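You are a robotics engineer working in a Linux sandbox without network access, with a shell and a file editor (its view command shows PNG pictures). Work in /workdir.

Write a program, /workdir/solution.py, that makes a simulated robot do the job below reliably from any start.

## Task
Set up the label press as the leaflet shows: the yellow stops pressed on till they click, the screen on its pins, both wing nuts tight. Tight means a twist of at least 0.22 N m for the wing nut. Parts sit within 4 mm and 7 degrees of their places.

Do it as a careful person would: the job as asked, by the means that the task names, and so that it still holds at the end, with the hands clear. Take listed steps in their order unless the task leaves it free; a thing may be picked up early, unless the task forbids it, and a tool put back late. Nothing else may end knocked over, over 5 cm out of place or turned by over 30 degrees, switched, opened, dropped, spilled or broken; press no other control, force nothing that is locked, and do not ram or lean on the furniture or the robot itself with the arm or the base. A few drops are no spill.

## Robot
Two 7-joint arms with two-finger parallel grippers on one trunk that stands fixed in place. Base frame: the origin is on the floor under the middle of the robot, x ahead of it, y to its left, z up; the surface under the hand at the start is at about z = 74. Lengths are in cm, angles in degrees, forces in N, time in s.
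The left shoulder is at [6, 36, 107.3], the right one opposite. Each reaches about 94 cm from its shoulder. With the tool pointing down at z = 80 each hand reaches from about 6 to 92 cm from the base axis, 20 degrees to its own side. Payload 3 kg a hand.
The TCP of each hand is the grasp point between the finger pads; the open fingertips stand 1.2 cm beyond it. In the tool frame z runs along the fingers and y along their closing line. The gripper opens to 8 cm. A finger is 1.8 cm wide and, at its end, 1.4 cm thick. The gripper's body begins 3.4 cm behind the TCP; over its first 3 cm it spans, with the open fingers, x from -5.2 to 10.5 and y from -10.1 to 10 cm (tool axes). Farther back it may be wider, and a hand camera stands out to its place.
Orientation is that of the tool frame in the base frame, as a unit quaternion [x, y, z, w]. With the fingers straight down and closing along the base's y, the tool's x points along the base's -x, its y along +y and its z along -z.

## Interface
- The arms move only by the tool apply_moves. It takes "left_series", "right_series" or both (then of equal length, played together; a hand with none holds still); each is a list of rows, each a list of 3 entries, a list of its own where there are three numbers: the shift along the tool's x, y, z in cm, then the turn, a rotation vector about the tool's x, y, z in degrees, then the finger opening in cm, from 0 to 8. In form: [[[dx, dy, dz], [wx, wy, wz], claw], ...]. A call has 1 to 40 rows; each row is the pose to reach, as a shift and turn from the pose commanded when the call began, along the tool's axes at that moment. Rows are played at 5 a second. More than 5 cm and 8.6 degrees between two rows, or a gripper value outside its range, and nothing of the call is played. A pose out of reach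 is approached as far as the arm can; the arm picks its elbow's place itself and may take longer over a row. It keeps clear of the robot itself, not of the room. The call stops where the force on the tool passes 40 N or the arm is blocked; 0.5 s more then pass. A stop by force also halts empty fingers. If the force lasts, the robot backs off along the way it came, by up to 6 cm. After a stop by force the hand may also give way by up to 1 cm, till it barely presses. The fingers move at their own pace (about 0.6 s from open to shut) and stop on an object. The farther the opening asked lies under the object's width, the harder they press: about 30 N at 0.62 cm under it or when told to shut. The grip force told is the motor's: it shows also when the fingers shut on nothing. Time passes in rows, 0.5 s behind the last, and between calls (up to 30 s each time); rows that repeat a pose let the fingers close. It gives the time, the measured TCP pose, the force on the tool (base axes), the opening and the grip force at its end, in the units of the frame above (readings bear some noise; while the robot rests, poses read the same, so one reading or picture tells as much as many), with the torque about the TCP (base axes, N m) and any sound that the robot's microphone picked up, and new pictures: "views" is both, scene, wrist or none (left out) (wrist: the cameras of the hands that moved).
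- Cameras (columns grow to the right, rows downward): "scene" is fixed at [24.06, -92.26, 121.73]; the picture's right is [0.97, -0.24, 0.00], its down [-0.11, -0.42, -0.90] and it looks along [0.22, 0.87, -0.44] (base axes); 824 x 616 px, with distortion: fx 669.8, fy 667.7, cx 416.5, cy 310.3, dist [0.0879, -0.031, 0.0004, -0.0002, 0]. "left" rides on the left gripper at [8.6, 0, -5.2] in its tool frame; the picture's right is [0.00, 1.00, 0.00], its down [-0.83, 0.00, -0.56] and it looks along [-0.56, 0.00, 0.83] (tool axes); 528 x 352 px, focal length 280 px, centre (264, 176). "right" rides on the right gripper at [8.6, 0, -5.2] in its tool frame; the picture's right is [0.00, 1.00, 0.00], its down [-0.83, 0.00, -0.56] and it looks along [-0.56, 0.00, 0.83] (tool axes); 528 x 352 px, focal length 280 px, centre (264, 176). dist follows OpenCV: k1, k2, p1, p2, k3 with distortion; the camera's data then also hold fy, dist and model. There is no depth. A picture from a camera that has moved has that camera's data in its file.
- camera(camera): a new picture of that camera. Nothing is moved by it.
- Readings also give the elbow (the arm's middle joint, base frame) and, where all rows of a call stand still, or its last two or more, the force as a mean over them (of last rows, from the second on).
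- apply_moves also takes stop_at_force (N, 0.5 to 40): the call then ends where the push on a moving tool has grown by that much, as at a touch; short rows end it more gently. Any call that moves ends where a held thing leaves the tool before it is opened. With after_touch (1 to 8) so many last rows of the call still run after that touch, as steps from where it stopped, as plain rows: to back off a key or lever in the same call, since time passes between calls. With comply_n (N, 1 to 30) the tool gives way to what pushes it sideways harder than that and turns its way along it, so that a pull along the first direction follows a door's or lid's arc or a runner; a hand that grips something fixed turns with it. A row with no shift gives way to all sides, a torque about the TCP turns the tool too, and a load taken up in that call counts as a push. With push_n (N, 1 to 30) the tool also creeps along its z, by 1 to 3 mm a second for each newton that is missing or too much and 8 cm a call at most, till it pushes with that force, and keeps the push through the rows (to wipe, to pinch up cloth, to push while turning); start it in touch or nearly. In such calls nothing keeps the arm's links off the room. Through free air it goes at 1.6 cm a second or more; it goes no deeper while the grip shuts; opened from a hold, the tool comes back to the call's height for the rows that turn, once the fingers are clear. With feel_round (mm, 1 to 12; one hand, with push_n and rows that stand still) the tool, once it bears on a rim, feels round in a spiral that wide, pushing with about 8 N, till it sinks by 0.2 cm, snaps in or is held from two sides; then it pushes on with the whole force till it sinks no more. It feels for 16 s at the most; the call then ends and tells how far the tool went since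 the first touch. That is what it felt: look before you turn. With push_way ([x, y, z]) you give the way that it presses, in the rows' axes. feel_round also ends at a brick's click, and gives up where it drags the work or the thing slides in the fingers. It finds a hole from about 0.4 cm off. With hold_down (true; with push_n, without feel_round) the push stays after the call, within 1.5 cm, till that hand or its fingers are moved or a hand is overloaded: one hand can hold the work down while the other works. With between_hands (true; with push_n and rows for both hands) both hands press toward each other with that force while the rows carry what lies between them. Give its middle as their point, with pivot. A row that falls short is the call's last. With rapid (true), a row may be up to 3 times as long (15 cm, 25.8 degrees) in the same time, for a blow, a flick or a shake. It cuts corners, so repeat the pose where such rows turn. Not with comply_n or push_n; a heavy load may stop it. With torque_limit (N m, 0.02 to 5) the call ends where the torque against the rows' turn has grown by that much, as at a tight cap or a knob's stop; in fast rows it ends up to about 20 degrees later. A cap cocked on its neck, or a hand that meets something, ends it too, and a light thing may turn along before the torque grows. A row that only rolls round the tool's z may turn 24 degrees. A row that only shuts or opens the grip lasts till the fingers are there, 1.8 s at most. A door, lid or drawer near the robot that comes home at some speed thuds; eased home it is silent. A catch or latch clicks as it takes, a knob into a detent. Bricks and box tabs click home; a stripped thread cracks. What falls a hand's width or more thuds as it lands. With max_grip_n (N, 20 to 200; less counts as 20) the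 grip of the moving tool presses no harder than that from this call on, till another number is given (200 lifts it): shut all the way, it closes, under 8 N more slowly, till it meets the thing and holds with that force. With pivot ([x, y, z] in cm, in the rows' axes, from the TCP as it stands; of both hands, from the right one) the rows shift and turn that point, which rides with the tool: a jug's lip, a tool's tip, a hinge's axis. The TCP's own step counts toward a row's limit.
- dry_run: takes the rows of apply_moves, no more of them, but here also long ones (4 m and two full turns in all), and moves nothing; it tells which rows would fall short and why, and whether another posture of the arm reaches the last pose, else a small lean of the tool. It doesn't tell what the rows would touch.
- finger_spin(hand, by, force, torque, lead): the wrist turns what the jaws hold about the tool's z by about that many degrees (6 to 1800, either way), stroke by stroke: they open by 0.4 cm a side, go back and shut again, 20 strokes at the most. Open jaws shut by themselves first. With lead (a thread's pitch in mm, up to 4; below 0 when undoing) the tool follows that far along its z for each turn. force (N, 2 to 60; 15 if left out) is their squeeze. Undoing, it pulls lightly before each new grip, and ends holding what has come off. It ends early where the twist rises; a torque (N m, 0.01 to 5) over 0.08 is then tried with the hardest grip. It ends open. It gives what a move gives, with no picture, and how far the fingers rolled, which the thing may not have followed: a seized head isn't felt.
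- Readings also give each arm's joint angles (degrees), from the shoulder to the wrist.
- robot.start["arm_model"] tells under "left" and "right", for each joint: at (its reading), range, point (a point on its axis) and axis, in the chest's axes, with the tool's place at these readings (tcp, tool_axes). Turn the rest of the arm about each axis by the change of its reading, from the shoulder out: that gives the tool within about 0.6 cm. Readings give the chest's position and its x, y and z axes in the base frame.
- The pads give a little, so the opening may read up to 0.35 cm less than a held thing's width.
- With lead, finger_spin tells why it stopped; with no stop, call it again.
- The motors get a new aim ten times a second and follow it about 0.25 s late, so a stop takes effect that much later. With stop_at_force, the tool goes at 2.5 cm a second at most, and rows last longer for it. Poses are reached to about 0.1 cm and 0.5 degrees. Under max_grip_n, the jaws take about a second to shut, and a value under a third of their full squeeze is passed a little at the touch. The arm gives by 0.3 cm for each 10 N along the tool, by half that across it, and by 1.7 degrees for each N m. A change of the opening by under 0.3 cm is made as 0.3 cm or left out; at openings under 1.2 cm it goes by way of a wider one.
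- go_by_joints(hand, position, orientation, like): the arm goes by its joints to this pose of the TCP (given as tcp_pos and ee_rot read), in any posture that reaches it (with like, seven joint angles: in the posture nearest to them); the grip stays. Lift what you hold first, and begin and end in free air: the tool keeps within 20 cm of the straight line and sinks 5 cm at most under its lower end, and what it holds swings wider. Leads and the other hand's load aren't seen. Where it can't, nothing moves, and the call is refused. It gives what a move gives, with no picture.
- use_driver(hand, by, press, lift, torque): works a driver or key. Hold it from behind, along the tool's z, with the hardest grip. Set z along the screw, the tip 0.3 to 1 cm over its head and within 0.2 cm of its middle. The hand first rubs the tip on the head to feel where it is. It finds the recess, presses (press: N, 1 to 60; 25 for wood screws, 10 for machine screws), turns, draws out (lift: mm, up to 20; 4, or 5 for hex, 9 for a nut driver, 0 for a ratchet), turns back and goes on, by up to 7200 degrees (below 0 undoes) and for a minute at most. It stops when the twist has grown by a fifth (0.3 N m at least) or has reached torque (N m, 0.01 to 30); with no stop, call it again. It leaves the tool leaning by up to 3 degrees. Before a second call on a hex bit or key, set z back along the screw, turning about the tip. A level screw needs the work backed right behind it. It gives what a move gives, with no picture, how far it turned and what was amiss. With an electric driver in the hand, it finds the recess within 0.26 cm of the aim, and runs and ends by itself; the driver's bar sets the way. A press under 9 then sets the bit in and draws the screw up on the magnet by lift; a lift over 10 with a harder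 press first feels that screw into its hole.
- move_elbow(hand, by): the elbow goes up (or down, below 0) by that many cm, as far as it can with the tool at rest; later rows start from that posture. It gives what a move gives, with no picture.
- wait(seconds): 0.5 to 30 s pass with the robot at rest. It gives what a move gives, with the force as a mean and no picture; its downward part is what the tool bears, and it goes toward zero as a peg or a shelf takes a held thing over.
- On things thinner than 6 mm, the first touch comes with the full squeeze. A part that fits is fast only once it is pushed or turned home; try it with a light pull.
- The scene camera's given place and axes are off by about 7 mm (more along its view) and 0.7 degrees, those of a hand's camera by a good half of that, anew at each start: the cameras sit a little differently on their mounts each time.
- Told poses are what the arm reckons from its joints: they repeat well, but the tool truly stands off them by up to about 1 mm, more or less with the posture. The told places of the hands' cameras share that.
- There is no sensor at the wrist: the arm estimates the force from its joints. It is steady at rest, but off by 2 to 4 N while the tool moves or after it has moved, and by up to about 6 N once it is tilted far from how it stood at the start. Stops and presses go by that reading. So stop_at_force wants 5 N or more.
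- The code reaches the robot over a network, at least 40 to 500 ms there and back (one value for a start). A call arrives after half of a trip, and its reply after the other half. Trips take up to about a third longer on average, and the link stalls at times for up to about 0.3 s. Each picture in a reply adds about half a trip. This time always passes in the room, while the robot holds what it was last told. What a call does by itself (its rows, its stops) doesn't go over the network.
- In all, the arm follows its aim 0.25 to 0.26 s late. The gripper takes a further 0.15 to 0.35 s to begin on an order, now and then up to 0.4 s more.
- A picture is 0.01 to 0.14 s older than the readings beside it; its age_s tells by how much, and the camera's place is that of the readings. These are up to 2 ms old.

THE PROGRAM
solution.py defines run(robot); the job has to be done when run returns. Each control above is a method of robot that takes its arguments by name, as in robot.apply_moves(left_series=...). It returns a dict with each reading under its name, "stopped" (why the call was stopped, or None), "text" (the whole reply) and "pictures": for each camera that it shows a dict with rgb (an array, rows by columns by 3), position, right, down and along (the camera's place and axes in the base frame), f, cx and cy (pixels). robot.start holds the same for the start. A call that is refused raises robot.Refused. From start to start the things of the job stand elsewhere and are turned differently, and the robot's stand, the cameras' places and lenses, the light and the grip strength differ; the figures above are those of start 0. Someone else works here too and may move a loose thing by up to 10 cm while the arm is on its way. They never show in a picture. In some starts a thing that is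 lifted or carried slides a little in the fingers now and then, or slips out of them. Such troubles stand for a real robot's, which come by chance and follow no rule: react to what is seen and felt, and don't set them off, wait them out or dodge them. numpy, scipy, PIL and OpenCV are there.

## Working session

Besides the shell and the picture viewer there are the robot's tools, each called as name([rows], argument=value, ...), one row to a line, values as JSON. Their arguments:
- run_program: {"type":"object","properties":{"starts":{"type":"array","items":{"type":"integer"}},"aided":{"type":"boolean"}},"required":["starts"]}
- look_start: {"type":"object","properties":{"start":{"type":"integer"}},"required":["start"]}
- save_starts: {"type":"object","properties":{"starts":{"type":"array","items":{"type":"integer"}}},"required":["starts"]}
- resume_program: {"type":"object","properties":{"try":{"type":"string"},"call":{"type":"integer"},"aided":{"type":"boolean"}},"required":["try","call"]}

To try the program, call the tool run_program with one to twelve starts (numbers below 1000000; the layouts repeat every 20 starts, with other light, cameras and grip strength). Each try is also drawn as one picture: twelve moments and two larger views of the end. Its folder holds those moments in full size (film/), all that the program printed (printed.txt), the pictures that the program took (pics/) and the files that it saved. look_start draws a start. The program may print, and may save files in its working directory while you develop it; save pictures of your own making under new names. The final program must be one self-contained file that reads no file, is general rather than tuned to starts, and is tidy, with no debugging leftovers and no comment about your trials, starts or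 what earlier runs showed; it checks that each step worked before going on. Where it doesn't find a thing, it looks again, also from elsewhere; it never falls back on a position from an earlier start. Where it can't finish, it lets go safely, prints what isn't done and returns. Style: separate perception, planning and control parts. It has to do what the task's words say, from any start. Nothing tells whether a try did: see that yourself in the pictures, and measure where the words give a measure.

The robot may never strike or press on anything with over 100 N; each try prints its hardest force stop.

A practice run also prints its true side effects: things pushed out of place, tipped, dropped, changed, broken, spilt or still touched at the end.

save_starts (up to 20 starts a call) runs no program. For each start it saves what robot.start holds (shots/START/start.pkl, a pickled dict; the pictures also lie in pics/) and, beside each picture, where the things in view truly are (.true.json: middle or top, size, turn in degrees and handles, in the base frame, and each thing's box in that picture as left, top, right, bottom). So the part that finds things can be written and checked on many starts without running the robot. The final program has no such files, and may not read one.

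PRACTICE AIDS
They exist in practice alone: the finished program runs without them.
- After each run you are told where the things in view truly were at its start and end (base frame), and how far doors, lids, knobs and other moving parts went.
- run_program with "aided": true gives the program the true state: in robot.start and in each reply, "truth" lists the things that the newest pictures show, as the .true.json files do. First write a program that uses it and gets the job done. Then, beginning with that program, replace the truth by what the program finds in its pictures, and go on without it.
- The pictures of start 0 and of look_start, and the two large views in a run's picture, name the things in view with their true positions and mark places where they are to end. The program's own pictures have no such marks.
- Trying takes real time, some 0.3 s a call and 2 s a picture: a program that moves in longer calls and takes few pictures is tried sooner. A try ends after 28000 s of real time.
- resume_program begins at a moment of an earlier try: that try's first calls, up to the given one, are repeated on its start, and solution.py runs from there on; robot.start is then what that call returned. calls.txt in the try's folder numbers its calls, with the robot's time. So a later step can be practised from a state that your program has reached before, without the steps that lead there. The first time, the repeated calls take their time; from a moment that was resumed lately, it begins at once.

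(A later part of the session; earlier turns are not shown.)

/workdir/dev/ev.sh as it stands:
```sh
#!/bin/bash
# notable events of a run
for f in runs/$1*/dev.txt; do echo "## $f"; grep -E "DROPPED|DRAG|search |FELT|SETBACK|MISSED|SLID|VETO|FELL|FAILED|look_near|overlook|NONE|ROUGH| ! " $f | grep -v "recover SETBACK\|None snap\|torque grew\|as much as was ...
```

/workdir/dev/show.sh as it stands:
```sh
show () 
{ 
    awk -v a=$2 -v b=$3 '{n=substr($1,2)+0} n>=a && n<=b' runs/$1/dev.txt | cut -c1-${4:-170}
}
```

View /workdir/runs/043_start80/film.png

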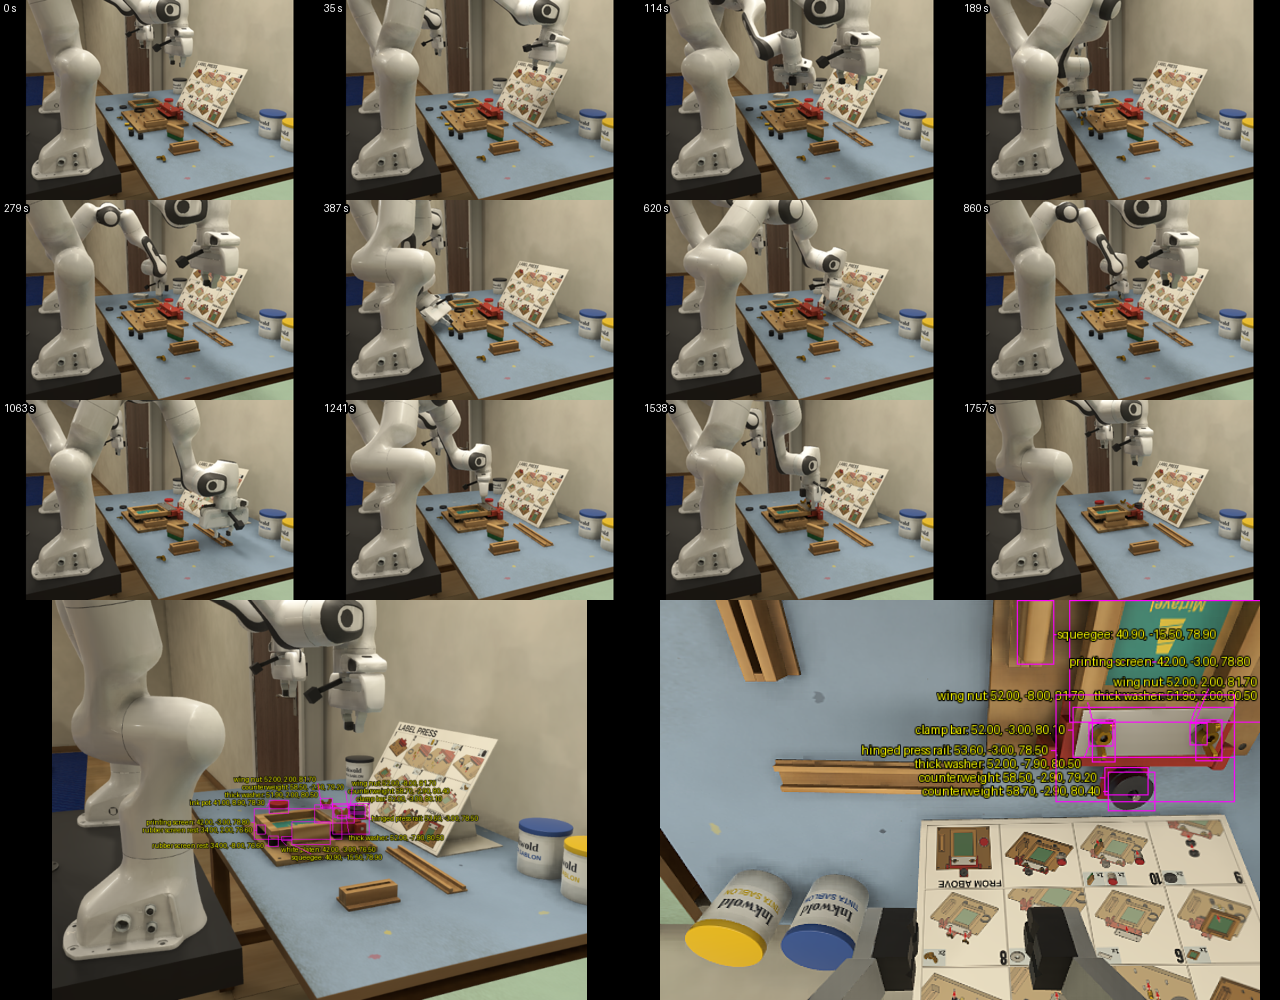

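```bash
cd /workdir && . dev/show.sh; show 043_start73 385 410 170; echo; show 043_start80 518 536 170; echo; show 043_start47 580 632 170; grep -c "" /tmp/regress.txt; grep -v "\[\]" /tmp/regress.txt | cut -c1-160
```

```text
[401]   ! apply_moves stopped in row 17 (right hand): the torque grew by the amount asked; the commanded pose is now the measured one 
[401] stroke True [ 34.  34.  -7. 110.   7.  36.  48.]
[402]   ! apply_moves stopped in row 1 (right hand): the held thing left the tool; the commanded pose is now the measured one 
[406]   ! apply_moves stopped in row 4 (right hand): the torque grew by the amount asked; the commanded pose is now the measured one 
[406] stroke True [   1.   37.   26.  109.  -24.   40. -104.]
[407]   ! apply_moves stopped in row 5 (right hand): the torque grew by the amount asked; the commanded pose is now the measured one 
[407] stroke True [  3.  37.  24. 109. -23.  40. -95.]
[410] tighten
[410] == checkpoint step 11
[410] next_transfer wing nut  ROUGH left [39.3 -9.7 75.3] yaw 180 pitch 0 c4 -> [66.2 29.3 75.3] yaw -30 pitch 0 c2 

[530]   ! apply_moves stopped in row 17 (right hand): the torque grew by the amount asked; the commanded pose is now the measured one 
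[530] stroke True [ 61.  32. -21. 117.  19.  35.  35.]
[531]   ! apply_moves stopped in row 4 (right hand): the torque grew by the amount asked; the commanded pose is now the measured one 
[531] stroke True [ 62.  32. -22. 116.  20.  35.  41.]
[532]   ! apply_moves stopped in row 1 (right hand): the held thing left the tool; the commanded pose is now the measured one 
[534] tighten
[534] == checkpoint step 11
[534] next_transfer wing nut  ROUGH right [29.2  3.9 75.3] yaw 180 pitch 0 c9 -> [ 50.1 -24.8  75.3] yaw -0 pitch 0 c8 
[536] recheck wing nut q 0.53 cert 0.0 [29.15  3.99 74.75] None

[581] lower 8.0 short -0.04 miss [0.02 0.04] F [-2.2 -0.7 -1.4]
[582] set_opening 0.0 gap 1.77 grip 20.7
[583] take in hand off nominal [-0.06 -0.01 -0.06]
[590] lower 8.0 short 0.03 miss [-0.04 -0.01] F [-2.7 -0.9 -1.7]
[593] lower 8.0 short 0.90 miss [0.44 0.06] F [-1.8 -0.4 -1. ]
[594] lower 18 short 0.90 miss [0.46 0.06] F [-2.8 -1.1 -0.7]
[594] insert MISSED
[598] lower 8.0 short -0.05 miss [ 0.02 -0.01] F [-1.5 -1.9 -2.5]
[601] lower 8.0 short 0.94 miss [ 0.03 -0.02] F [-1.8 -1.3 -0.4]
[602] lower 18 short 0.94 miss [ 0.04 -0.02] F [-2.9 -1.9  0.3]
[602] insert MISSED
[602] mount SETBACK the squeegee does not go into its place
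[602] advance SETBACK the squeegee does not go into its place
[605] lower 8.0 short 0.62 miss [ 0.09 -0.05] F [-2.5 -1.9 -1.4]
[608] next_transfer squeegee   right [ 73.1 -46.   79.4] yaw 0 pitch -0 c0 -> [ 46.  -10.4  80.9] yaw -180 pitch 0 c1 FINAL
[610] recheck squeegee q 0.46 cert 0.0 [ 72.29 -46.03  77.03] None
[613] lower 8.0 short 0.01 miss [ 0.01 -0.01] F [-3.2 -0.8 -1. ]
[614] set_opening 0.0 gap 1.79 grip 21.0
[615] take in hand off nominal [-0.01 -0.02  0.02]
[622] lower 8.0 short 0.05 miss [-0.05 -0.03] F [-1.8 -2.1 -2.1]
[624] lower 8.0 short 0.25 miss [-0.05  0.03] F [-5.2 -2.   3.9]
[628] confirm True  [(0.69, array([-0.11, -0.04]))]
[628] cramped UNWIND right [ 45.9 -10.5  84.3] yaw -180 pitch 0 [ -24.   22.   52.  140.  -36.   31. -122.] [  33.   13.   -0.  142.   -1.   25. -147.]
[632] END cpu 90
20
15 11s ['squeegee d0.4 q0.60 askew']
```

```bash
cd /workdir && for f in runs/0{28,32,33,38,40,41,43}_*/dev.txt; do echo "$(basename $(dirname $f)): $(grep -B0 -E 'left the tool|has_slid SLID' $f | grep -c .) | $(grep -E -A6 'left the tool' $f | grep -E 'look_near' | sed -E 's/ +/ /g' | cut -c1-100 | tr '\n' ';')"; done; cat dev/x_drop.py
```

```text
028_start23: 1 | [445] look_near wing nut [38.19 0.92 75. ] True [array([36.67, -2.16, 78.45])];
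028_start24: 7 | 
028_start25: 3 | [133] look_near yellow stop [ 50.42 -44.55 75. ] True [array([ 46.51, -27.36, 74.68]), array([ 56.04;
028_start27: 0 | 
032_start20: 0 | 
032_start33: 0 | 
032_start35: 1 | 
032_start36: 13 | [618] look_near counterweight [56.04 16.14 75. ] True [array([39.1 , 3.66, 74.6 ]), array([55.85, 16;[690] look_near ink pot [48.15 8.85 75. ] True [array([46.64, 11.3 , 76.83])];[740] look_near squeegee [ 51.35 -28.6 75. ] True [array([ 42. , -26.24, 75.64])];
033_start28: 9 | [115] look_near yellow stop [ 50.28 -23.49 75. ] True [array([ 83.75, -26. , 74.68]), array([ 47.45,;[279] look_near screen [57.91 35.89 75. ] True [array([54.49, 30.67, 75. ])];
033_start37: 3 | 
033_start38: 1 | 
033_start40: 1 | [160] look_near yellow stop [47.3 7.44 75. ] True [array([58.45, -4.49, 74.68]), array([48.11, 4.91,;
038_start29: 0 | 
038_start30: 9 | [382] look_near washer [ 54.09 -26.79 75. ] True [array([ 55.23, -38.6 , 75.31]), array([ 54.01, -26;[401] look_near washer [ 54.09 -24.83 75. ] True [array([ 54.01, -26.58, 74.11]), array([ 53.68, -29;[818] look_near wing nut [42.49 21.19 75. ] True [array([ 48.59, -28.33, 74.75]), array([42.61, 20.3;[834] look_near wing nut [ 60.22 -53.42 75. ] True [array([42.61, 20.35, 75.05]), array([ 62.74, -63;[917] look_near wing nut [ 41.06 -28.24 75. ] True [array([ 43.58, -31.98, 74.75])];
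038_start53: 1 | [531] look_near washer [ 63.37 -36.61 75. ] True [array([ 63.99, -47.61, 75.31]), array([ 64.84, -40;
038_start60: 1 | 
040_start31: 3 | [194] look_near yellow stop [46.72 -7.93 75. ] True [array([46.71, -7.9 , 76.72])];[500] look_near wing nut [ 72.6 -48.33 75. ] True [array([ 76.46, -45.18, 74.65])];
040_start32: 7 | [342] look_near washer [ 78.37 -29.65 75. ] True [array([ 79.44, -33.87, 74.11])];[595] look_near squeegee [ 51.8 -36.38 75. ] True [array([ 51.06, -39.42, 77.03])];[608] look_near squeegee [ 51.16 -39.33 75. ] True [array([ 49.81, -42.32, 74.9 ])];
040_start34: 6 | 
040_start39: 9 | [314] look_near wing nut [ 62.4 -37.34 75. ] True [array([ 39.7 , -18.42, 74.75]), array([ 65.15, -4;[575] look_near ink pot [57.38 31.45 75. ] True [array([57.2 , 32.53, 76.83])];[590] look_near ink pot [57.16 31.23 75. ] True [array([60.53, 35.61, 76.6 ])];[618] look_near ink pot [50.12 12.63 75. ] True [array([49.84, 12.42, 76.83])];
041_start41: 3 | [329] look_near washer [66.89 1.69 75. ] True [array([ 67.06, -37.44, 75.31]), array([65.54, 2.95, 8;
041_start42: 1 | 
041_start43: 1 | 
041_start44: 3 | 
041_start45: 9 | [215] look_near platen [68.99 46.95 75. ] True [array([68.63, 46.91, 75. ])];[572] look_near counterweight [54.03 19.34 75. ] True [array([29.7 , 18.74, 74.6 ]), array([52.87, 2;[627] look_near ink pot [48.18 39.96 75. ] True [array([51.14, 40.83, 76.6 ])];
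043_start46: 1 | 
043_start47: 0 | 
043_start48: 0 | 
043_start73: 1 | 
043_start80: 1 | 
_rng=np.random.default_rng(int(open('/workdir/dev/mode.txt').read().split()[0]))
_SEL=[int(x) for x in open('/workdir/dev/mode.txt').read().split()[1:]]
_mount=Fitter.mount; _done=set()
def _drop(s,hold,seat):
    k=[x is seat for x in SEATS].index(True)
    if k in _done or k not in _SEL: return _mount(s,hold,seat)
    _done.add(k); load,arm=s.load,hold.arm
    goal=hold.tool; start=arm.pose; P=s.scene.press
    ps=path_between(start,goal,arm.kinematics.yaw_change(start,goal),1.0,2.0)
    def over(p):
        x,y,_=carry(inverse(P)@p@load.pose,load.thing.kind.shape.middle); return -12<x<19 and abs(y)<17
    ps=[p for p in ps if over(p)]; p=shift(*_rng.normal(0,1.5,2))@ps[_rng.integers(len(ps))]
    bodies=[(load.thing.kind.shape,load.pose)]
    h=Relief(s.scene,load.thing).safe_height([at_height(q,90) for q in ps+[p]],arm.opening,bodies)+2
    p=at_height(p,h); s.carry_to(p)
    arm.set_opening(min(8,arm.gap+1.0)); arm.set_opening(0); s.load=None
    log('DROPPED',load.thing.kind.name,'at',carry(inverse(P)@p@load.pose,load.thing.kind.shape.middle))
    raise Lost(load.thing,np.r_[p[:2,3]+_rng.normal(0,3,2),TABLE+1])
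Fitter.mount=_drop
_TR={}
_look=Arm.look
def _lk(s):
    v=_look(s); _TR[id(v.picture['rgb'])]=ROB.truth; return v
Arm.look=_lk
def _srch(r,sc,kind,views,around,reach):
    tr=[t for v in views for t in _TR.get(id(v.picture['rgb']),[]) if kind.name.split()[-1] in t['name'] and 'centre' in t]
    known=[t.middle for t in sc.things if t.kind is kind]
    tr=[t for t in tr if all(np.linalg.norm(m-t['centre'])>.7 for m in known)]
    _pk.dump((_flat((sc,kind,views,around,r),{}),tr),open(f'search_{ROB.n}.pkl','wb'))
    t=tr[-1] if tr else None
    return (len(views),r and (f'q {r.quality:.2f}','askew'*r.askew,carry(inverse(sc.press),r.middle).round(1),r.pose[2,:3].round(2)),'true',t and (carry(inverse(sc.press),t['centre']).round(1),t.get('tilt')))
trace(Scene,'search',_srch)
def run(robot):
    robot=start(robot); robot.cap=2300; Fitter.ROUNDS,Fitter.SEARCHES=16,2
    if _os.path.exists('/workdir/dev/resume.txt'): place,first=restore(open('/workdir/dev/resume.txt').read().strip())
    else: place,first=Workplace(robot),0; place.get_to_know()
    _rng.random(int(place.scene.press[0,3]*100)%997)
    f=Fitter(place); fails=0
    for k,seat in list(enumerate(SEATS))[first:]:
        checkpoint(place,k)
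        try: f.install(seat)
        except Setback as e:
            log('FAILED',e); fails+=1
            if f.load: f.put_away()
            if fails>1: break
    place.park(); log('END',f'cpu {_time.process_time():.0f}')
```

run_program(starts=[49,50,55,56,57,58])

```text
start 49: the program ran to its end; ended at 1527 s after 605 calls; force stops 0; side effects: none; picture: runs/044_start49/film.png
truly, at the start (base frame, cm): white platen middle [66.4, 36.2, 75.0], turned -113.0 degrees; rubber screen rest middle [49.9, -30.2, 75.1], turned 30.0 degrees; rubber screen rest middle [51.2, -36.0, 75.1], turned 122.0 degrees; printing screen middle [67.9, 14.9, 75.0], turned 4.0 degrees; clamp bar middle [77.7, -41.8, 75.5], turned -95.0 degrees; thick washer middle [75.3, -52.8, 75.3], turned -95.0 degrees; counterweight middle [48.8, 15.2, 74.6], turned 69.0 degrees; thick washer middle [74.8, -58.2, 75.3], turned -95.0 degrees; counterweight middle [41.2, -4.8, 74.6], turned 0.0 degrees; squeegee middle [41.7, -23.9, 77.0], turned 12.0 degrees; ink pot middle [53.3, 33.7, 76.8], turned 170.0 degrees; yellow lay stop middle [57.2, -60.9, 74.7], turned -29.0 degrees; yellow lay stop middle [69.1, -61.0, 74.7], turned -84.0 degrees; yellow lay stop middle [76.0, -67.5, 74.7], turned -87.0 degrees; wing nut middle [62.4, -40.1, 74.7], turned 118.0 degrees; wing nut middle [42.9, -13.2, 74.7], turned 149.0 degrees
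truly, at the end (base frame, cm): white platen middle [57.1, -13.0, 76.5], turned 91.0 degrees; rubber screen rest middle [49.0, -18.0, 76.6], turned 107.0 degrees; rubber screen rest middle [48.9, -8.0, 76.6], turned 149.0 degrees; printing screen middle [57.0, -12.9, 78.8], turned -90.0 degrees; clamp bar middle [67.0, -13.1, 80.1], turned -90.0 degrees; thick washer middle [67.0, -7.9, 80.5], turned -180.0 degrees; counterweight middle [73.6, -13.0, 80.4], turned -89.0 degrees; thick washer middle [67.0, -18.0, 80.5], turned -89.0 degrees; counterweight middle [73.6, -13.0, 79.2], turned 0.0 degrees; squeegee middle [55.9, -25.5, 78.9], turned 90.0 degrees; ink pot middle [56.1, -0.9, 78.3], turned 96.0 degrees; wing nut middle [67.0, -8.0, 81.7], turned -168.0 degrees; wing nut middle [67.0, -18.0, 81.7], turned 180.0 degrees; hinged press rail middle [68.6, -13.0, 78.5], turned to -0.0 degrees (shut 0.0, open 35.0); slotted block middle [57.5, -51.5, 75.5], turned -90.0 degrees
truly, parts that move: hinged press rail turns from 0 (shut) to 35 (open) degrees: -0 at the start, -0 to -0 on the way, -0 at the end
The press is set up.

start 50: the program ran to its end; ended at 1662 s after 675 calls; force stops 0; side effects: none; picture: runs/044_start50/film.png
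truly, at the start (base frame, cm): white platen middle [59.1, 42.8, 75.0], turned 9.0 degrees; rubber screen rest middle [39.4, -24.5, 75.1], turned 129.0 degrees; rubber screen rest middle [46.1, -22.4, 75.1], turned -178.0 degrees; printing screen middle [54.7, 26.8, 75.0], turned -79.0 degrees; clamp bar middle [56.5, -27.4, 75.5], turned -88.0 degrees; thick washer middle [55.3, -38.6, 75.3], turned -88.0 degrees; counterweight middle [28.1, -4.5, 74.6], turned 122.0 degrees; thick washer middle [55.4, -44.0, 75.3], turned -88.0 degrees; counterweight middle [28.6, 14.9, 74.6], turned 0.0 degrees; squeegee middle [72.5, -27.5, 77.0], turned 172.0 degrees; ink pot middle [38.5, 35.9, 76.8], turned -89.0 degrees; yellow lay stop middle [70.0, -19.6, 74.7], turned -29.0 degrees; yellow lay stop middle [27.9, -38.5, 74.7], turned -33.0 degrees; yellow lay stop middle [35.9, -32.5, 74.7], turned -70.0 degrees; wing nut middle [48.7, -28.4, 74.7], turned -140.0 degrees; wing nut middle [36.8, -19.7, 74.7], turned -7.0 degrees
truly, at the end (base frame, cm): rubber screen rest middle [33.9, 2.0, 76.6], turned 160.0 degrees; rubber screen rest middle [34.0, -8.0, 76.6], turned -106.0 degrees; printing screen middle [42.0, -3.0, 78.8], turned -90.0 degrees; clamp bar middle [52.1, -2.9, 80.1], turned -90.0 degrees; thick washer middle [52.1, -7.9, 80.5], turned -90.0 degrees; counterweight middle [58.6, -2.9, 79.2], turned -58.0 degrees; thick washer middle [52.0, 2.0, 80.5], turned 0.0 degrees; counterweight middle [58.6, -3.0, 80.4], turned 1.0 degrees; squeegee middle [41.1, -15.5, 78.9], turned -90.0 degrees; ink pot middle [41.2, 9.0, 78.4], turned -161.0 degrees; wing nut middle [52.0, 2.0, 81.7], turned 32.0 degrees; wing nut middle [52.0, -8.0, 81.7], turned -155.0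 degrees; label press leaflet middle [78.1, 8.1, 87.3], turned -91.0 degrees; ribbed rest middle [56.6, -32.7, 74.6], turned -89.0 degrees; hinged press rail middle [53.6, -3.0, 78.5], turned to -0.0 degrees (shut 0.0, open 35.0); slotted block middle [42.5, -41.5, 75.5], turned -90.0 degrees
truly, parts that move: hinged press rail turns from 0 (shut) to 35 (open) degrees: -0 at the start, -0 to -0 on the way, -0 at the end
The press is set up.

start 55: the program ran to its end; ended at 2735 s after 1063 calls; force stops 0; side effects: none; picture: runs/044_start55/film.png
truly, at the start (base frame, cm): white platen middle [63.8, 51.4, 75.0], turned 168.0 degrees; rubber screen rest middle [64.4, -8.4, 75.1], turned 10.0 degrees; rubber screen rest middle [32.5, -13.6, 75.1], turned -32.0 degrees; printing screen middle [57.9, 28.8, 75.0], turned -97.0 degrees; clamp bar middle [58.6, -29.8, 75.5], turned -76.0 degrees; thick washer middle [59.9, -41.1, 75.3], turned -76.0 degrees; counterweight middle [39.7, 25.7, 74.6], turned 75.0 degrees; thick washer middle [61.2, -46.3, 75.3], turned -76.0 degrees; counterweight middle [45.9, 51.9, 74.6], turned 82.0 degrees; squeegee middle [66.8, -44.9, 75.7], turned -166.0 degrees; ink pot middle [36.3, 37.9, 76.8], turned 92.0 degrees; yellow lay stop middle [43.6, -23.0, 74.7], turned -135.0 degrees; yellow lay stop middle [63.1, -12.1, 74.7], turned -104.0 degrees; yellow lay stop middle [31.3, 6.7, 74.7], turned 51.0 degrees; wing nut middle [49.5, -20.5, 74.7], turned 17.0 degrees; wing nut middle [42.4, -15.3, 74.7], turned 154.0 degrees
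truly, at the end (base frame, cm): white platen middle [46.9, 2.0, 76.5], turned 90.0 degrees; rubber screen rest middle [39.0, -3.1, 76.6], turned 26.0 degrees; rubber screen rest middle [39.0, 7.0, 76.6], turned -33.0 degrees; printing screen middle [47.0, 2.0, 78.8], turned -90.0 degrees; clamp bar middle [57.0, 2.0, 80.1], turned 90.0 degrees; thick washer middle [57.0, 7.0, 80.5], turned 0.0 degrees; counterweight middle [63.6, 2.1, 80.4], turned 90.0 degrees; thick washer middle [57.0, -3.0, 80.5], turned -90.0 degrees; counterweight middle [63.6, 2.1, 79.2], turned 82.0 degrees; squeegee middle [45.9, -10.5, 78.9], turned 89.0 degrees; ink pot middle [46.0, 14.2, 78.3], turned 16.0 degrees; wing nut middle [57.0, 7.0, 81.7], turned 24.0 degrees; wing nut middle [57.0, -3.0, 81.7], turned 16.0 degrees; ribbed rest middle [59.1, -35.4, 74.6], turned -80.0 degrees; hinged press rail middle [58.6, 2.0, 78.5], turned to -0.0 degrees (shut 0.0, open 35.0); slotted block middle [47.5, -36.5, 75.5], turned -90.0 degrees
truly, parts that move: hinged press rail turns from 0 (shut) to 35 (open) degrees: -0 at the start, -0 to -0 on the way, -0 at the end
The press is set up.

start 56: the program ran to its end; ended at 1788 s after 674 calls; force stops 0; side effects: none; picture: runs/044_start56/film.png
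truly, at the start (base frame, cm): white platen middle [49.1, 23.4, 75.0], turned 123.0 degrees; rubber screen rest middle [64.5, -58.2, 75.1], turned -53.0 degrees; rubber screen rest middle [56.3, -35.1, 75.1], turned -143.0 degrees; printing screen middle [69.4, 23.2, 75.0], turned 7.0 degrees; clamp bar middle [65.0, -34.5, 75.5], turned -90.0 degrees; thick washer middle [63.5, -45.7, 75.3], turned -90.0 degrees; counterweight middle [39.2, 3.6, 74.6], turned 90.0 degrees; thick washer middle [63.5, -51.1, 75.3], turned -90.0 degrees; counterweight middle [39.0, 43.8, 74.6], turned -63.0 degrees; squeegee middle [74.8, -33.1, 77.0], turned 41.0 degrees; ink pot middle [46.1, 12.4, 76.8], turned -122.0 degrees; yellow lay stop middle [42.3, -47.5, 74.7], turned -176.0 degrees; yellow lay stop middle [41.4, -28.1, 74.7], turned -66.0 degrees; yellow lay stop middle [70.9, -20.4, 74.7], turned 72.0 degrees; wing nut middle [49.8, -25.3, 74.7], turned 62.0 degrees; wing nut middle [38.6, -19.6, 74.7], turned -21.0 degrees
truly, at the end (base frame, cm): rubber screen rest middle [44.0, -13.0, 76.6], turned -53.0 degrees; rubber screen rest middle [44.1, -3.0, 76.6], turned -142.0 degrees; printing screen middle [52.0, -8.0, 78.8], turned -90.0 degrees; clamp bar middle [62.1, -8.0, 80.1], turned 90.0 degrees; thick washer middle [62.1, -13.0, 80.5], turned -89.0 degrees; counterweight middle [68.6, -8.0, 80.4], turned 89.0 degrees; thick washer middle [62.0, -3.0, 80.5], turned -179.0 degrees; counterweight middle [68.5, -8.0, 79.2], turned -76.0 degrees; squeegee middle [50.9, -20.5, 78.9], turned 90.0 degrees; ink pot middle [51.0, 3.9, 78.3], turned -46.0 degrees; wing nut middle [62.0, -13.0, 81.7], turned 6.0 degrees; wing nut middle [62.0, -3.0, 81.7], turned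 56.0 degrees; slotted block middle [52.5, -46.5, 75.5], turned -90.0 degrees; ribbed rest middle [65.0, -40.0, 74.6], turned -90.0 degrees; hinged press rail middle [63.6, -8.0, 78.5], turned to -0.0 degrees (shut 0.0, open 35.0)
truly, parts that move: hinged press rail turns from 0 (shut) to 35 (open) degrees: -0 at the start, -0 to -0 on the way, -0 at the end
The press is set up.

start 57: the program ran to its end; ended at 1454 s after 606 calls; force stops 0; side effects: none; picture: runs/044_start57/film.png
truly, at the start (base frame, cm): white platen middle [47.9, 37.1, 75.0], turned -113.0 degrees; rubber screen rest middle [69.1, -28.8, 75.1], turned 91.0 degrees; rubber screen rest middle [44.1, -21.5, 75.1], turned -96.0 degrees; printing screen middle [57.5, 20.5, 75.0], turned 88.0 degrees; clamp bar middle [58.8, -30.2, 75.5], turned -90.0 degrees; thick washer middle [57.3, -41.4, 75.3], turned -90.0 degrees; counterweight middle [39.4, 26.2, 74.6], turned 119.0 degrees; thick washer middle [57.4, -46.8, 75.3], turned -90.0 degrees; counterweight middle [34.6, 17.3, 74.6], turned -28.0 degrees; squeegee middle [32.9, -47.6, 77.0], turned -168.0 degrees; ink pot middle [69.5, 35.5, 76.8], turned -108.0 degrees; yellow lay stop middle [35.3, -20.2, 74.7], turned -38.0 degrees; yellow lay stop middle [35.7, -9.6, 74.7], turned -4.0 degrees; yellow lay stop middle [72.9, -49.6, 74.7], turned 33.0 degrees; wing nut middle [43.9, -26.1, 74.7], turned -28.0 degrees; wing nut middle [35.4, -30.2, 74.7], turned 162.0 degrees
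truly, at the end (base frame, cm): rubber screen rest middle [39.0, 2.0, 76.6], turned 92.0 degrees; rubber screen rest middle [39.0, -7.9, 76.6], turned -7.0 degrees; printing screen middle [47.0, -3.0, 78.8], turned -90.0 degrees; clamp bar middle [57.0, -2.9, 80.1], turned -90.0 degrees; thick washer middle [56.9, -8.0, 80.5], turned -90.0 degrees; counterweight middle [63.5, -2.9, 80.4], turned 119.0 degrees; thick washer middle [57.1, 2.0, 80.5], turned 180.0 degrees; counterweight middle [63.6, -3.0, 79.2], turned -12.0 degrees; squeegee middle [46.0, -15.5, 78.9], turned -90.0 degrees; ink pot middle [46.1, 9.2, 78.3], turned 176.0 degrees; wing nut middle [57.0, -8.0, 81.7], turned -163.0 degrees; wing nut middle [57.0, 2.0, 81.7], turned -156.0 degrees; hinged press rail middle [58.6, -3.0, 78.5], turned to -0.0 degrees (shut 0.0, open 35.0); ribbed rest middle [58.7, -35.7, 74.6], turned -90.0 degrees; label press leaflet middle [83.1, -1.5, 87.3], turned -86.0 degrees; slotted block middle [47.5, -41.5, 75.5], turned -90.0 degrees
truly, parts that move: hinged press rail turns from 0 (shut) to 35 (open) degrees: -0 at the start, -0 to -0 on the way, -0 at the end
The press is set up.

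start 58: the program ran to its end; ended at 1392 s after 582 calls; force stops 0; side effects: none; picture: runs/044_start58/film.png
truly, at the start (base frame, cm): white platen middle [39.4, 47.9, 75.0], turned -162.0 degrees; rubber screen rest middle [32.4, -7.5, 75.1], turned -17.0 degrees; rubber screen rest middle [66.1, -36.7, 75.1], turned -57.0 degrees; printing screen middle [61.7, 27.1, 75.0], turned 73.0 degrees; clamp bar middle [58.1, -27.2, 75.5], turned -83.0 degrees; thick washer middle [57.9, -38.5, 75.3], turned -83.0 degrees; counterweight middle [41.9, -19.9, 74.6], turned -89.0 degrees; thick washer middle [58.5, -43.8, 75.3], turned -83.0 degrees; counterweight middle [37.7, 23.6, 74.6], turned -123.0 degrees; squeegee middle [34.4, -31.8, 77.0], turned 123.0 degrees; ink pot middle [37.9, 31.9, 76.8], turned 166.0 degrees; yellow lay stop middle [51.2, -19.4, 74.7], turned -175.0 degrees; yellow lay stop middle [57.7, -16.0, 74.7], turned -37.0 degrees; yellow lay stop middle [51.5, -28.8, 74.7], turned 10.0 degrees; wing nut middle [32.7, -14.9, 74.7], turned -128.0 degrees; wing nut middle [34.5, 7.2, 74.7], turned -170.0 degrees
truly, at the end (base frame, cm): white platen middle [47.0, 2.0, 76.5], turned -90.0 degrees; rubber screen rest middle [39.0, 7.0, 76.6], turned -17.0 degrees; rubber screen rest middle [39.0, -3.0, 76.6], turned -58.0 degrees; printing screen middle [47.0, 2.0, 78.8], turned -90.0 degrees; clamp bar middle [57.0, 2.1, 80.1], turned 90.0 degrees; thick washer middle [57.0, 7.1, 80.5], turned 0.0 degrees; counterweight middle [63.5, 2.0, 80.4], turned -104.0 degrees; thick washer middle [57.0, -2.9, 80.5], turned -89.0 degrees; counterweight middle [63.6, 2.1, 79.2], turned 177.0 degrees; squeegee middle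 [46.0, -10.5, 78.9], turned 90.0 degrees; ink pot middle [45.8, 14.1, 78.3], turned 91.0 degrees; wing nut middle [57.0, -3.0, 81.7], turned 47.0 degrees; wing nut middle [57.0, 7.0, 81.7], turned 60.0 degrees; hinged press rail middle [58.6, 2.0, 78.5], turned to -0.0 degrees (shut 0.0, open 35.0); ribbed rest middle [58.6, -32.3, 74.6], turned -84.0 degrees; slotted block middle [47.5, -36.5, 75.5], turned -90.0 degrees
truly, parts that move: hinged press rail turns from 0 (shut) to 35 (open) degrees: -0 at the start, -0 to -0 on the way, -0 at the end
The press is set up.
```

```bash
cd /workdir; ls runs | tail -8; dev/ev.sh 044 160 48
```

```text
043_start73
043_start80
044_start49
044_start50
044_start55
044_start56
044_start57
044_start58
## runs/044_start49/dev.txt
[29] overlook
[132]   ! apply_moves stopped in row 3 (right hand): it sank and bears again, or is held from two sides; the commanded pose is now the measured one 
[132] enter FELT [0.04 0.03]
[167]   ! apply_moves stopped in row 3 (right hand): it sank and bears again, or is held from two sides; the commanded pose is now the measured one snap
[167] enter FELT [-0.05  0.02]
[179]   ! apply_moves stopped in row 5 (left hand): the held thing left the tool; the commanded pose is now the measured one 
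[179] left FELL SHORT at [66.  34.6 81.7] yaw -22 pitch -0 goal [ 56.9 -13.   84.6] yaw 0 pitch 0 23 joints [-19.  33.  20. 115. -20.  35.  -8.] [  1.  31.  -0.
[180] mount SETBACK the platen is not where it was
[184] look_near platen [66.02 34.63 75.  ] True [array([66.02, 36.79, 75.  ])]
[407] next_transfer wing nut  ROUGH left [ 42.7 -12.9  75.3] yaw -165 pitch 0 c7 -> [56.9 10.8 75.3] yaw -15 pitch 0 c3 
[426] recheck SETBACK the wing nut is not where it was
[426] take SETBACK the wing nut is not where it was
[430] look_near wing nut [57.   11.12 74.75] True [array([56.68, 10.33, 74.75])]
[540]   ! apply_moves stopped in row 5 (right hand): the held thing left the tool; the commanded pose is now the measured one 
[540] right FELL SHORT at [48.8 15.3 84.9] yaw -0 pitch -0 goal [ 73.5 -12.9  88.4] yaw 0 pitch -0 22 joints [ 33.  38.  19. 100. -17.  45.  61.] [ 50.  37.  -0
[541] mount SETBACK the counterweight is not where it was
[545] look_near counterweight [48.75 15.27 75.  ] True [array([48.74, 14.82, 74.6 ])]
## runs/044_start50/dev.txt
[29] overlook
[98]   ! apply_moves stopped in row 3 (right hand): it sank and bears again, or is held from two sides; the commanded pose is now the measured one 
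[98] enter FELT [ 0.01 -0.11]
[110] take SETBACK the yellow stop is not where it was
[114] look_near yellow stop [ 27.97 -38.41  74.68] True [array([ 70.08, -19.53,  74.68]), array([ 34.82, -33.12,  74.68])]
[163]   ! apply_moves stopped in row 3 (right hand): it sank and bears again, or is held from two sides; the commanded pose is now the measured one 
[163] enter FELT [ 0.08 -0.05]
[167] next_transfer yellow stop  ROUGH right [ 70.1 -19.5  75.3] yaw 75 pitch 0 c10 -> [ 66.1 -36.9  75.3] yaw 15 pitch -0 c6 
[169] take SETBACK the yellow stop lies turned another way
[169] next_transfer yellow stop  ROUGH right [ 69.1 -19.6  75.5] yaw 0 pitch -14 c20 -> [ 66.1 -37.9  75.5] yaw 90 pitch -14 c12 
[234] has_slid SLID
[234] mount SETBACK the platen has slid in the fingers
[640] insert MISSED
[647] insert MISSED
[647] mount SETBACK the squeegee does not go into its place
## runs/044_start55/dev.txt
[29] overlook
[115]   ! apply_moves stopped in row 3 (right hand): it sank and bears again, or is held from two sides; the commanded pose is now the measured one snap
[115] enter FELT [ 0.03 -0.1 ]
[160]   ! apply_moves stopped in row 3 (right hand): it sank and bears again, or is held from two sides; the commanded pose is now the measured one 
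[160] enter FELT [-0.01 -0.01]
[426] next_transfer wing nut  ROUGH left [ 42.5 -15.3  75.3] yaw -90 pitch -0 c3 -> [ 55.1 -17.9  75.3] yaw -60 pitch 0 c5 
[448] recheck SETBACK the wing nut is not where it was
[448] take SETBACK the wing nut is not where it was
[454] look_near wing nut [ 54.93 -17.99  74.75] True [array([ 56.2 , -18.45,  74.67])]
[549]   ! apply_moves stopped in row 1 (right hand): the held thing left the tool; the commanded pose is now the measured one 
[615] next_transfer squeegee  ROUGH right [ 69.3 -43.1  75.6] yaw 15 pitch 0 c8 -> [ 75.8 -31.2  75.6] yaw -45 pitch 0 c9 
[627] take SETBACK the squeegee is not where it was
[637] look_near squeegee [ 66.84 -44.55  74.89] True [array([ 63.98, -46.73,  75.93])]
[646] take SETBACK the squeegee is not where it was
[654] look_near squeegee [ 63.63 -46.53  75.99] True [array([ 64.1 , -46.78,  76.14])]
[654] next_transfer squeegee  ROUGH right [ 63.1 -47.4  77.8] yaw -60 pitch -0 c5 -> [ 73.  -31.2  78. ] yaw -0 pitch -0 c5 
[663] take SETBACK the squeegee is not where it was
[669] look_near squeegee [ 64.12 -46.87  76.  ] True [array([ 64.62, -47.07,  75.71])]
[717] has_slid SLID
[717] mount SETBACK the squeegee has slid in the fingers
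[740] insert MISSED
[747] insert MISSED
[747] mount SETBACK the squeegee does not go into its place
[778] overlook
[810] insert MISSED
[818] insert MISSED
[818] mount SETBACK the squeegee does not go into its place
[844] insert MISSED
[851] insert MISSED
[851] mount SETBACK the squeegee does not go into its place
[876] insert MISSED
[883] insert MISSED
[883] mount SETBACK the squeegee does not go into its place
[909] insert MISSED
[916] insert MISSED
[916] mount SETBACK the squeegee does not go into its place
[924] recheck SETBACK the squeegee is not where it was
[924] take SETBACK the squeegee is not where it was
[930] look_near squeegee [ 69.16 -25.9   77.03] True [array([ 66.11, -25.96,  76.87])]
[961] insert MISSED
[968] insert MISSED
[968] mount SETBACK the squeegee does not go into its place
[976] next_transfer NONE
[1003] overlook
[1028] overlook
## runs/044_start56/dev.txt
[29] overlook
[144]   ! apply_moves stopped in row 3 (right hand): it sank and bears again, or is held from two sides; the commanded pose is now the measured one 
[144] enter FELT [0.08 0.  ]
[209] has_slid SLID
[209] mount SETBACK the rubber rest has slid in the fingers
[328] next_transfer wing nut  ROUGH left [ 38.7 -19.9  75.3] yaw 15 pitch -0 c6 -> [55.9 15.7 75.3] yaw -15 pitch 0 c2 
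[345] recheck SETBACK the wing nut is not where it was
[345] take SETBACK the wing nut is not where it was
[349] look_near wing nut [56.04 15.95 74.75] True [array([ 49.76, -25.26,  74.75]), array([55.7 , 15.21, 74.75])]
[444] next_transfer wing nut  ROUGH right [ 50.  -25.3  75.3] yaw 90 pitch -0 c11 -> [ 76.2 -44.1  75.3] yaw 60 pitch -0 c5 
[465] recheck SETBACK the wing nut is not where it was
[465] take SETBACK the wing nut is not where it was
[469] look_near wing nut [ 75.99 -44.06  74.75] True [array([ 76.15, -45.5 ,  74.75])]
## runs/044_start57/dev.txt
[29] overlook
[101]   ! apply_moves stopped in row 3 (right hand): it sank and bears again, or is held from two sides; the commanded pose is now the measured one snap
[101] enter FELT [ 0.05 -0.04]
[149]   ! apply_moves stopped in row 3 (right hand): it sank and bears again, or is held from two sides; the commanded pose is now the measured one snap
[149] enter FELT [ 0.08 -0.04]
[152] next_transfer yellow stop  ROUGH left [34.7 -9.5 75.3] yaw 0 pitch 0 c12 -> [32.  -9.  75.3] yaw 0 pitch 0 c12 
[442]   ! apply_moves stopped in row 1 (right hand): the held thing left the tool; the commanded pose is now the measured one 
## runs/044_start58/dev.txt
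[29] overlook
[86]   ! apply_moves stopped in row 3 (right hand): it sank and bears again, or is held from two sides; the commanded pose is now the measured one 
[86] enter FELT [ 0.04 -0.1 ]
[180]   ! apply_moves stopped in row 3 (left hand): it sank and bears again, or is held from two sides; the commanded pose is now the measured one snap
[180] enter FELT [ 0.02 -0.03]
[313]   ! apply_moves stopped in row 3 (right hand): it sank and bears again, or is held from two sides; the commanded pose is now the measured one 
[313] enter FELT [-0.09  0.02]
[516]   ! apply_moves stopped in row 3 (right hand): it sank and bears again, or is held from two sides; the commanded pose is now the measured one 
[516] enter FELT [0.29 0.07]
```

```bash
cd /workdir && . dev/show.sh; show 044_start55 712 925 150 | grep -v "set_opening\|advance SETBACK" | cut -c1-150; echo ...; show 044_start55 1028 1063 150;  echo; show 044_start50 622 675 150
```

```text
[712] lower 8.0 short 0.02 miss [-0.03 -0.  ] F [ 1.4  0.4 -0.4]
[714] take in hand off nominal [-0.03  0.01 -0.03]
[717] has_slid SLID
[717] mount SETBACK the squeegee has slid in the fingers
[719] lower 8.0 short 0.04 miss [-0.02 -0.02] F [ 0.  -1.2 -2.2]
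[722] next_transfer squeegee   right [ 72.9 -30.   79.4] yaw 60 pitch 0 c1 -> [ 46.  -10.5  80.9] yaw -0 pitch 0 c0 FINAL
[724] recheck squeegee q 0.42 cert 0.0 [ 72.9  -30.14  77.03] None
[727] lower 8.0 short 0.05 miss [ 0.06 -0.01] F [0.2 0.  0.5]
[729] take in hand off nominal [-0.02  0.01  0.06]
[736] lower 8.0 short 0.26 miss [0.07 0.05] F [0.2 0.2 3.4]
[738] lower 8.0 short 2.08 miss [-0.03  0.08] F [ 0.1 -0.8  0.5]
[740] lower 18 short 0.78 miss [0.8  0.11] F [ 1.7 -3.3 14.5]
[740] insert MISSED
[743] lower 8.0 short 0.01 miss [ 0.02 -0.01] F [ 0.5  0.2 -0.6]
[746] lower 8.0 short 0.87 miss [-0.03 -0.02] F [-0.1 -1.  -0.3]
[747] lower 18 short 0.87 miss [-0.08  0.02] F [-0.4 -0.7 -0.1]
[747] insert MISSED
[747] mount SETBACK the squeegee does not go into its place
[750] lower 8.0 short 0.53 miss [-0.04 -0.07] F [0.7 0.6 0.2]
[778] overlook
[778] next_transfer squeegee   right [ 71.7 -30.   79.2] yaw 0 pitch -1 c0 -> [ 69.  -26.   79.4] yaw 0 pitch 0 c0 
[781] recheck squeegee q 0.62 cert 0.0 [ 71.69 -30.14  76.88] None
[784] lower 8.0 short -0.01 miss [-0.04 -0.01] F [ 0.2 -1.5 -1.3]
[786] take in hand off nominal [-0.1   0.01  0.02]
[788] lower 8.0 short 0.01 miss [ 0.06 -0.04] F [ 0.9 -0.5 -0.4]
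[791] next_transfer squeegee   right [ 69.1 -26.   79.4] yaw -1 pitch 0 c0 -> [ 46.  -10.5  80.9] yaw 180 pitch 0 c1 FINAL
[793] recheck squeegee q 0.45 cert 0.0 [ 69.35 -26.04  77.03] None
[796] lower 8.0 short 0.00 miss [ 0.   -0.03] F [-0.3 -1.8  0.3]
[798] take in hand off nominal [-0.02  0.01  0.03]
[805] lower 8.0 short -0.03 miss [ 0.03 -0.06] F [ 0.6 -2.1 -0.5]
[807] lower 8.0 short 1.70 miss [-0.15 -0.04] F [-0.6  0.4  2.5]
[810] lower 18 short 0.61 miss [-0.34  0.01] F [-1.  -1.3  1.9]
[810] insert MISSED
[813] lower 8.0 short 0.04 miss [0.03 0.05] F [-0.4  0.5  0.9]
[816] lower 8.0 short 0.74 miss [0.02 0.06] F [-0.6 -1.3  0.3]
[818] lower 18 short 0.63 miss [-0.01  0.03] F [-0.3 -0.3  0.5]
[818] insert MISSED
[818] mount SETBACK the squeegee does not go into its place
[821] lower 8.0 short 0.46 miss [0.13 0.12] F [ 1.  -0.8 -1.6]
[824] next_transfer squeegee   right [ 69.1 -25.9  79.4] yaw 0 pitch -0 c0 -> [ 46.  -10.5  80.9] yaw -0 pitch 0 c15 FINAL
[826] recheck squeegee q 0.36 cert 0.0 [ 68.77 -25.76  77.03] None
[829] lower 8.0 short 0.04 miss [0.01 0.04] F [-0.1  0.2 -1.3]
[831] take in hand off nominal [ 0.28 -0.01  0.07]
[838] lower 8.0 short 0.02 miss [0.03 0.01] F [-0.4 -0.4  1.7]
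[842] lower 8.0 short 1.24 miss [0.73 0.07] F [ 1.8 -1.3  0. ]
[844] lower 18 short 0.80 miss [0.95 0.06] F [-1.5  0.   1.6]
[844] insert MISSED
[847] lower 8.0 short 0.01 miss [-0.09 -0.  ] F [ 1.2  0.9 -0.5]
[850] lower 8.0 short 0.96 miss [ 0.03 -0.01] F [-0.6 -0.4  0.5]
[851] lower 18 short 0.90 miss [0.03 0.04] F [-0.3 -0.7  1.2]
[851] insert MISSED
[851] mount SETBACK the squeegee does not go into its place
[854] lower 8.0 short 0.59 miss [-0.08 -0.  ] F [-0.3  0.3  1.1]
[857] next_transfer squeegee   right [ 68.6 -26.   79.4] yaw 0 pitch 0 c0 -> [ 46.  -10.5  80.9] yaw 180 pitch 0 c16 FINAL
[859] recheck squeegee q 0.36 cert 0.0 [ 68.14 -26.02  77.03] None
[862] lower 8.0 short 0.02 miss [-0.06 -0.06] F [1.1 0.5 0.2]
[864] take in hand off nominal [-0.07  0.03  0.01]
[871] lower 8.0 short 0.30 miss [-0.07  0.06] F [ 0.2 -0.7  2. ]
[873] lower 8.0 short 1.52 miss [0.04 0.02] F [ 1.  -0.8  0.4]
[876] lower 18 short 0.56 miss [-0.05  0.04] F [-4.7 -2.9 15.3]
[876] insert MISSED
[879] lower 8.0 short 0.05 miss [0.02 0.07] F [-0.3 -0.4 -0.6]
[882] lower 8.0 short 0.59 miss [0.01 0.01] F [0.7 0.  1. ]
[883] lower 18 short 0.56 miss [0.02 0.05] F [-3.9 -2.9 14.1]
[883] insert MISSED
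[883] mount SETBACK the squeegee does not go into its place
[886] lower 8.0 short 0.38 miss [0.09 0.07] F [-2.3  0.5  6.4]
[889] next_transfer squeegee   right [ 69.2 -25.9  79.4] yaw 0 pitch -0 c0 -> [ 46.  -10.5  80.9] yaw -0 pitch 0 c45 FINAL
[891] recheck squeegee q 0.31 cert 0.0 [ 68.87 -25.78  77.03] None
[894] lower 8.0 short 0.07 miss [-0.01  0.08] F [-0.6 -2.2  1.7]
[896] take in hand off nominal [-0.06  0.03  0.03]
[904] lower 8.0 short 0.34 miss [ 0.09 -0.01] F [ 1.9 -3.3  6.5]
[908] lower 8.0 short 1.29 miss [ 0.34 -0.01] F [1.6 0.2 0.9]
[909] lower 18 short 0.66 miss [0.62 0.05] F [ 6.1 -3.3 15.7]
[909] insert MISSED
[912] lower 8.0 short 0.03 miss [0.04 0.  ] F [ 0.5 -0.5 -0.2]
[915] lower 8.0 short 0.68 miss [ 0.08 -0.01] F [-0.8 -1.9  0.8]
[916] lower 18 short 0.70 miss [0.06 0.05] F [2.  0.4 1.8]
[916] insert MISSED
[916] mount SETBACK the squeegee does not go into its place
[919] lower 8.0 short 0.31 miss [0.11 0.05] F [-1.1 -2.   7. ]
[922] next_transfer squeegee   right [ 69.2 -25.9  79.4] yaw 0 pitch -0 c0 -> [ 46.  -10.5  80.9] yaw 180 pitch 0 c46 FINAL
[924] recheck SETBACK the squeegee is not where it was
[924] take SETBACK the squeegee is not where it was
...
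[1028] overlook
[1028] next_transfer squeegee   right [ 67.7 -26.4  79.3] yaw 30 pitch -0 c0 -> [ 73.  -30.   79.4] yaw 0 pitch 0 c0 
[1030] recheck squeegee q 0.54 cert 0.0 [ 67.71 -26.52  76.93] None
[1033] lower 8.0 short -0.02 miss [0.01 0.01] F [-1.7 -0.2  0.3]
[1034] set_opening 0.0 gap 1.77 grip 28.9
[1035] take in hand off nominal [0.01 0.03 0.01]
[1037] lower 8.0 short 0.08 miss [ 0.01 -0.01] F [ 0.6  0.8 -0.3]
[1040] next_transfer squeegee   right [ 73.  -30.   79.4] yaw 1 pitch -0 c0 -> [ 46.  -10.5  80.9] yaw -0 pitch 0 c0 FINAL
[1042] recheck squeegee q 0.42 cert 0.0 [ 72.82 -30.03  77.03] None
[1045] lower 8.0 short 0.02 miss [-0.   -0.02] F [ 0.9 -0.1 -0.1]
[1046] set_opening 0.0 gap 1.77 grip 28.6
[1047] take in hand off nominal [-0.02  0.05  0.02]
[1055] lower 8.0 short 0.44 miss [ 0.03 -0.  ] F [-1.2 -0.7  2. ]
[1057] lower 8.0 short 0.14 miss [0.04 0.05] F [0.1 0.1 5.8]
[1061] confirm True  [(0.51, array([ 0.04, -0.02]))]
[1063] END cpu 399

[622] next_transfer squeegee   right [ 68.1 -22.9  79.4] yaw -7 pitch -0 c0 -> [ 41.1 -15.4  80.9] yaw -0 pitch 0 c3 FINAL
[624] recheck squeegee q 0.53 cert 0.0 [ 68.4  -22.75  77.03] None
[627] lower 8.0 short 0.06 miss [ 0.05 -0.05] F [0.1 0.7 0.7]
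[628] set_opening 0.0 gap 1.76 grip 20.6
[629] take in hand off nominal [ 0.04  0.01 -0.04]
[636] lower 8.0 short -0.06 miss [0.   0.02] F [ 0.   0.5 -1. ]
[639] lower 8.0 short 0.76 miss [0.51 0.12] F [0.5 0.5 0.1]
[640] lower 18 short 0.75 miss [0.53 0.12] F [-0.6 -0.1  1.4]
[640] insert MISSED
[643] lower 8.0 short 0.09 miss [0.   0.02] F [-0.8  0.1 -0.7]
[646] lower 8.0 short 0.81 miss [ 0.15 -0.01] F [0.2 0.9 0.4]
[647] lower 18 short 0.81 miss [ 0.16 -0.  ] F [0.1 0.7 1.3]
[647] insert MISSED
[647] mount SETBACK the squeegee does not go into its place
[647] advance SETBACK the squeegee does not go into its place
[650] lower 8.0 short 0.50 miss [ 0.17 -0.07] F [-0.3 -0.3 -0.4]
[653] next_transfer squeegee   right [ 68.2 -23.   79.4] yaw -0 pitch -0 c0 -> [ 41.1 -15.4  80.9] yaw 180 pitch 0 c4 FINAL
[655] recheck squeegee q 0.44 cert 0.0 [ 67.12 -23.14  77.03] None
[658] lower 8.0 short 0.05 miss [-0.   -0.03] F [-0.1  0.1 -0.6]
[659] set_opening 0.0 gap 1.76 grip 20.4
[660] take in hand off nominal [-0.03 -0.02  0.07]
[667] lower 8.0 short 0.04 miss [-0.01  0.02] F [-1.6 -0.2  0. ]
[669] lower 8.0 short 0.02 miss [0.   0.01] F [-0.3  0.5  0.5]
[673] confirm True  [(0.63, array([-0.03, -0.01]))]
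[675] END cpu 141
```

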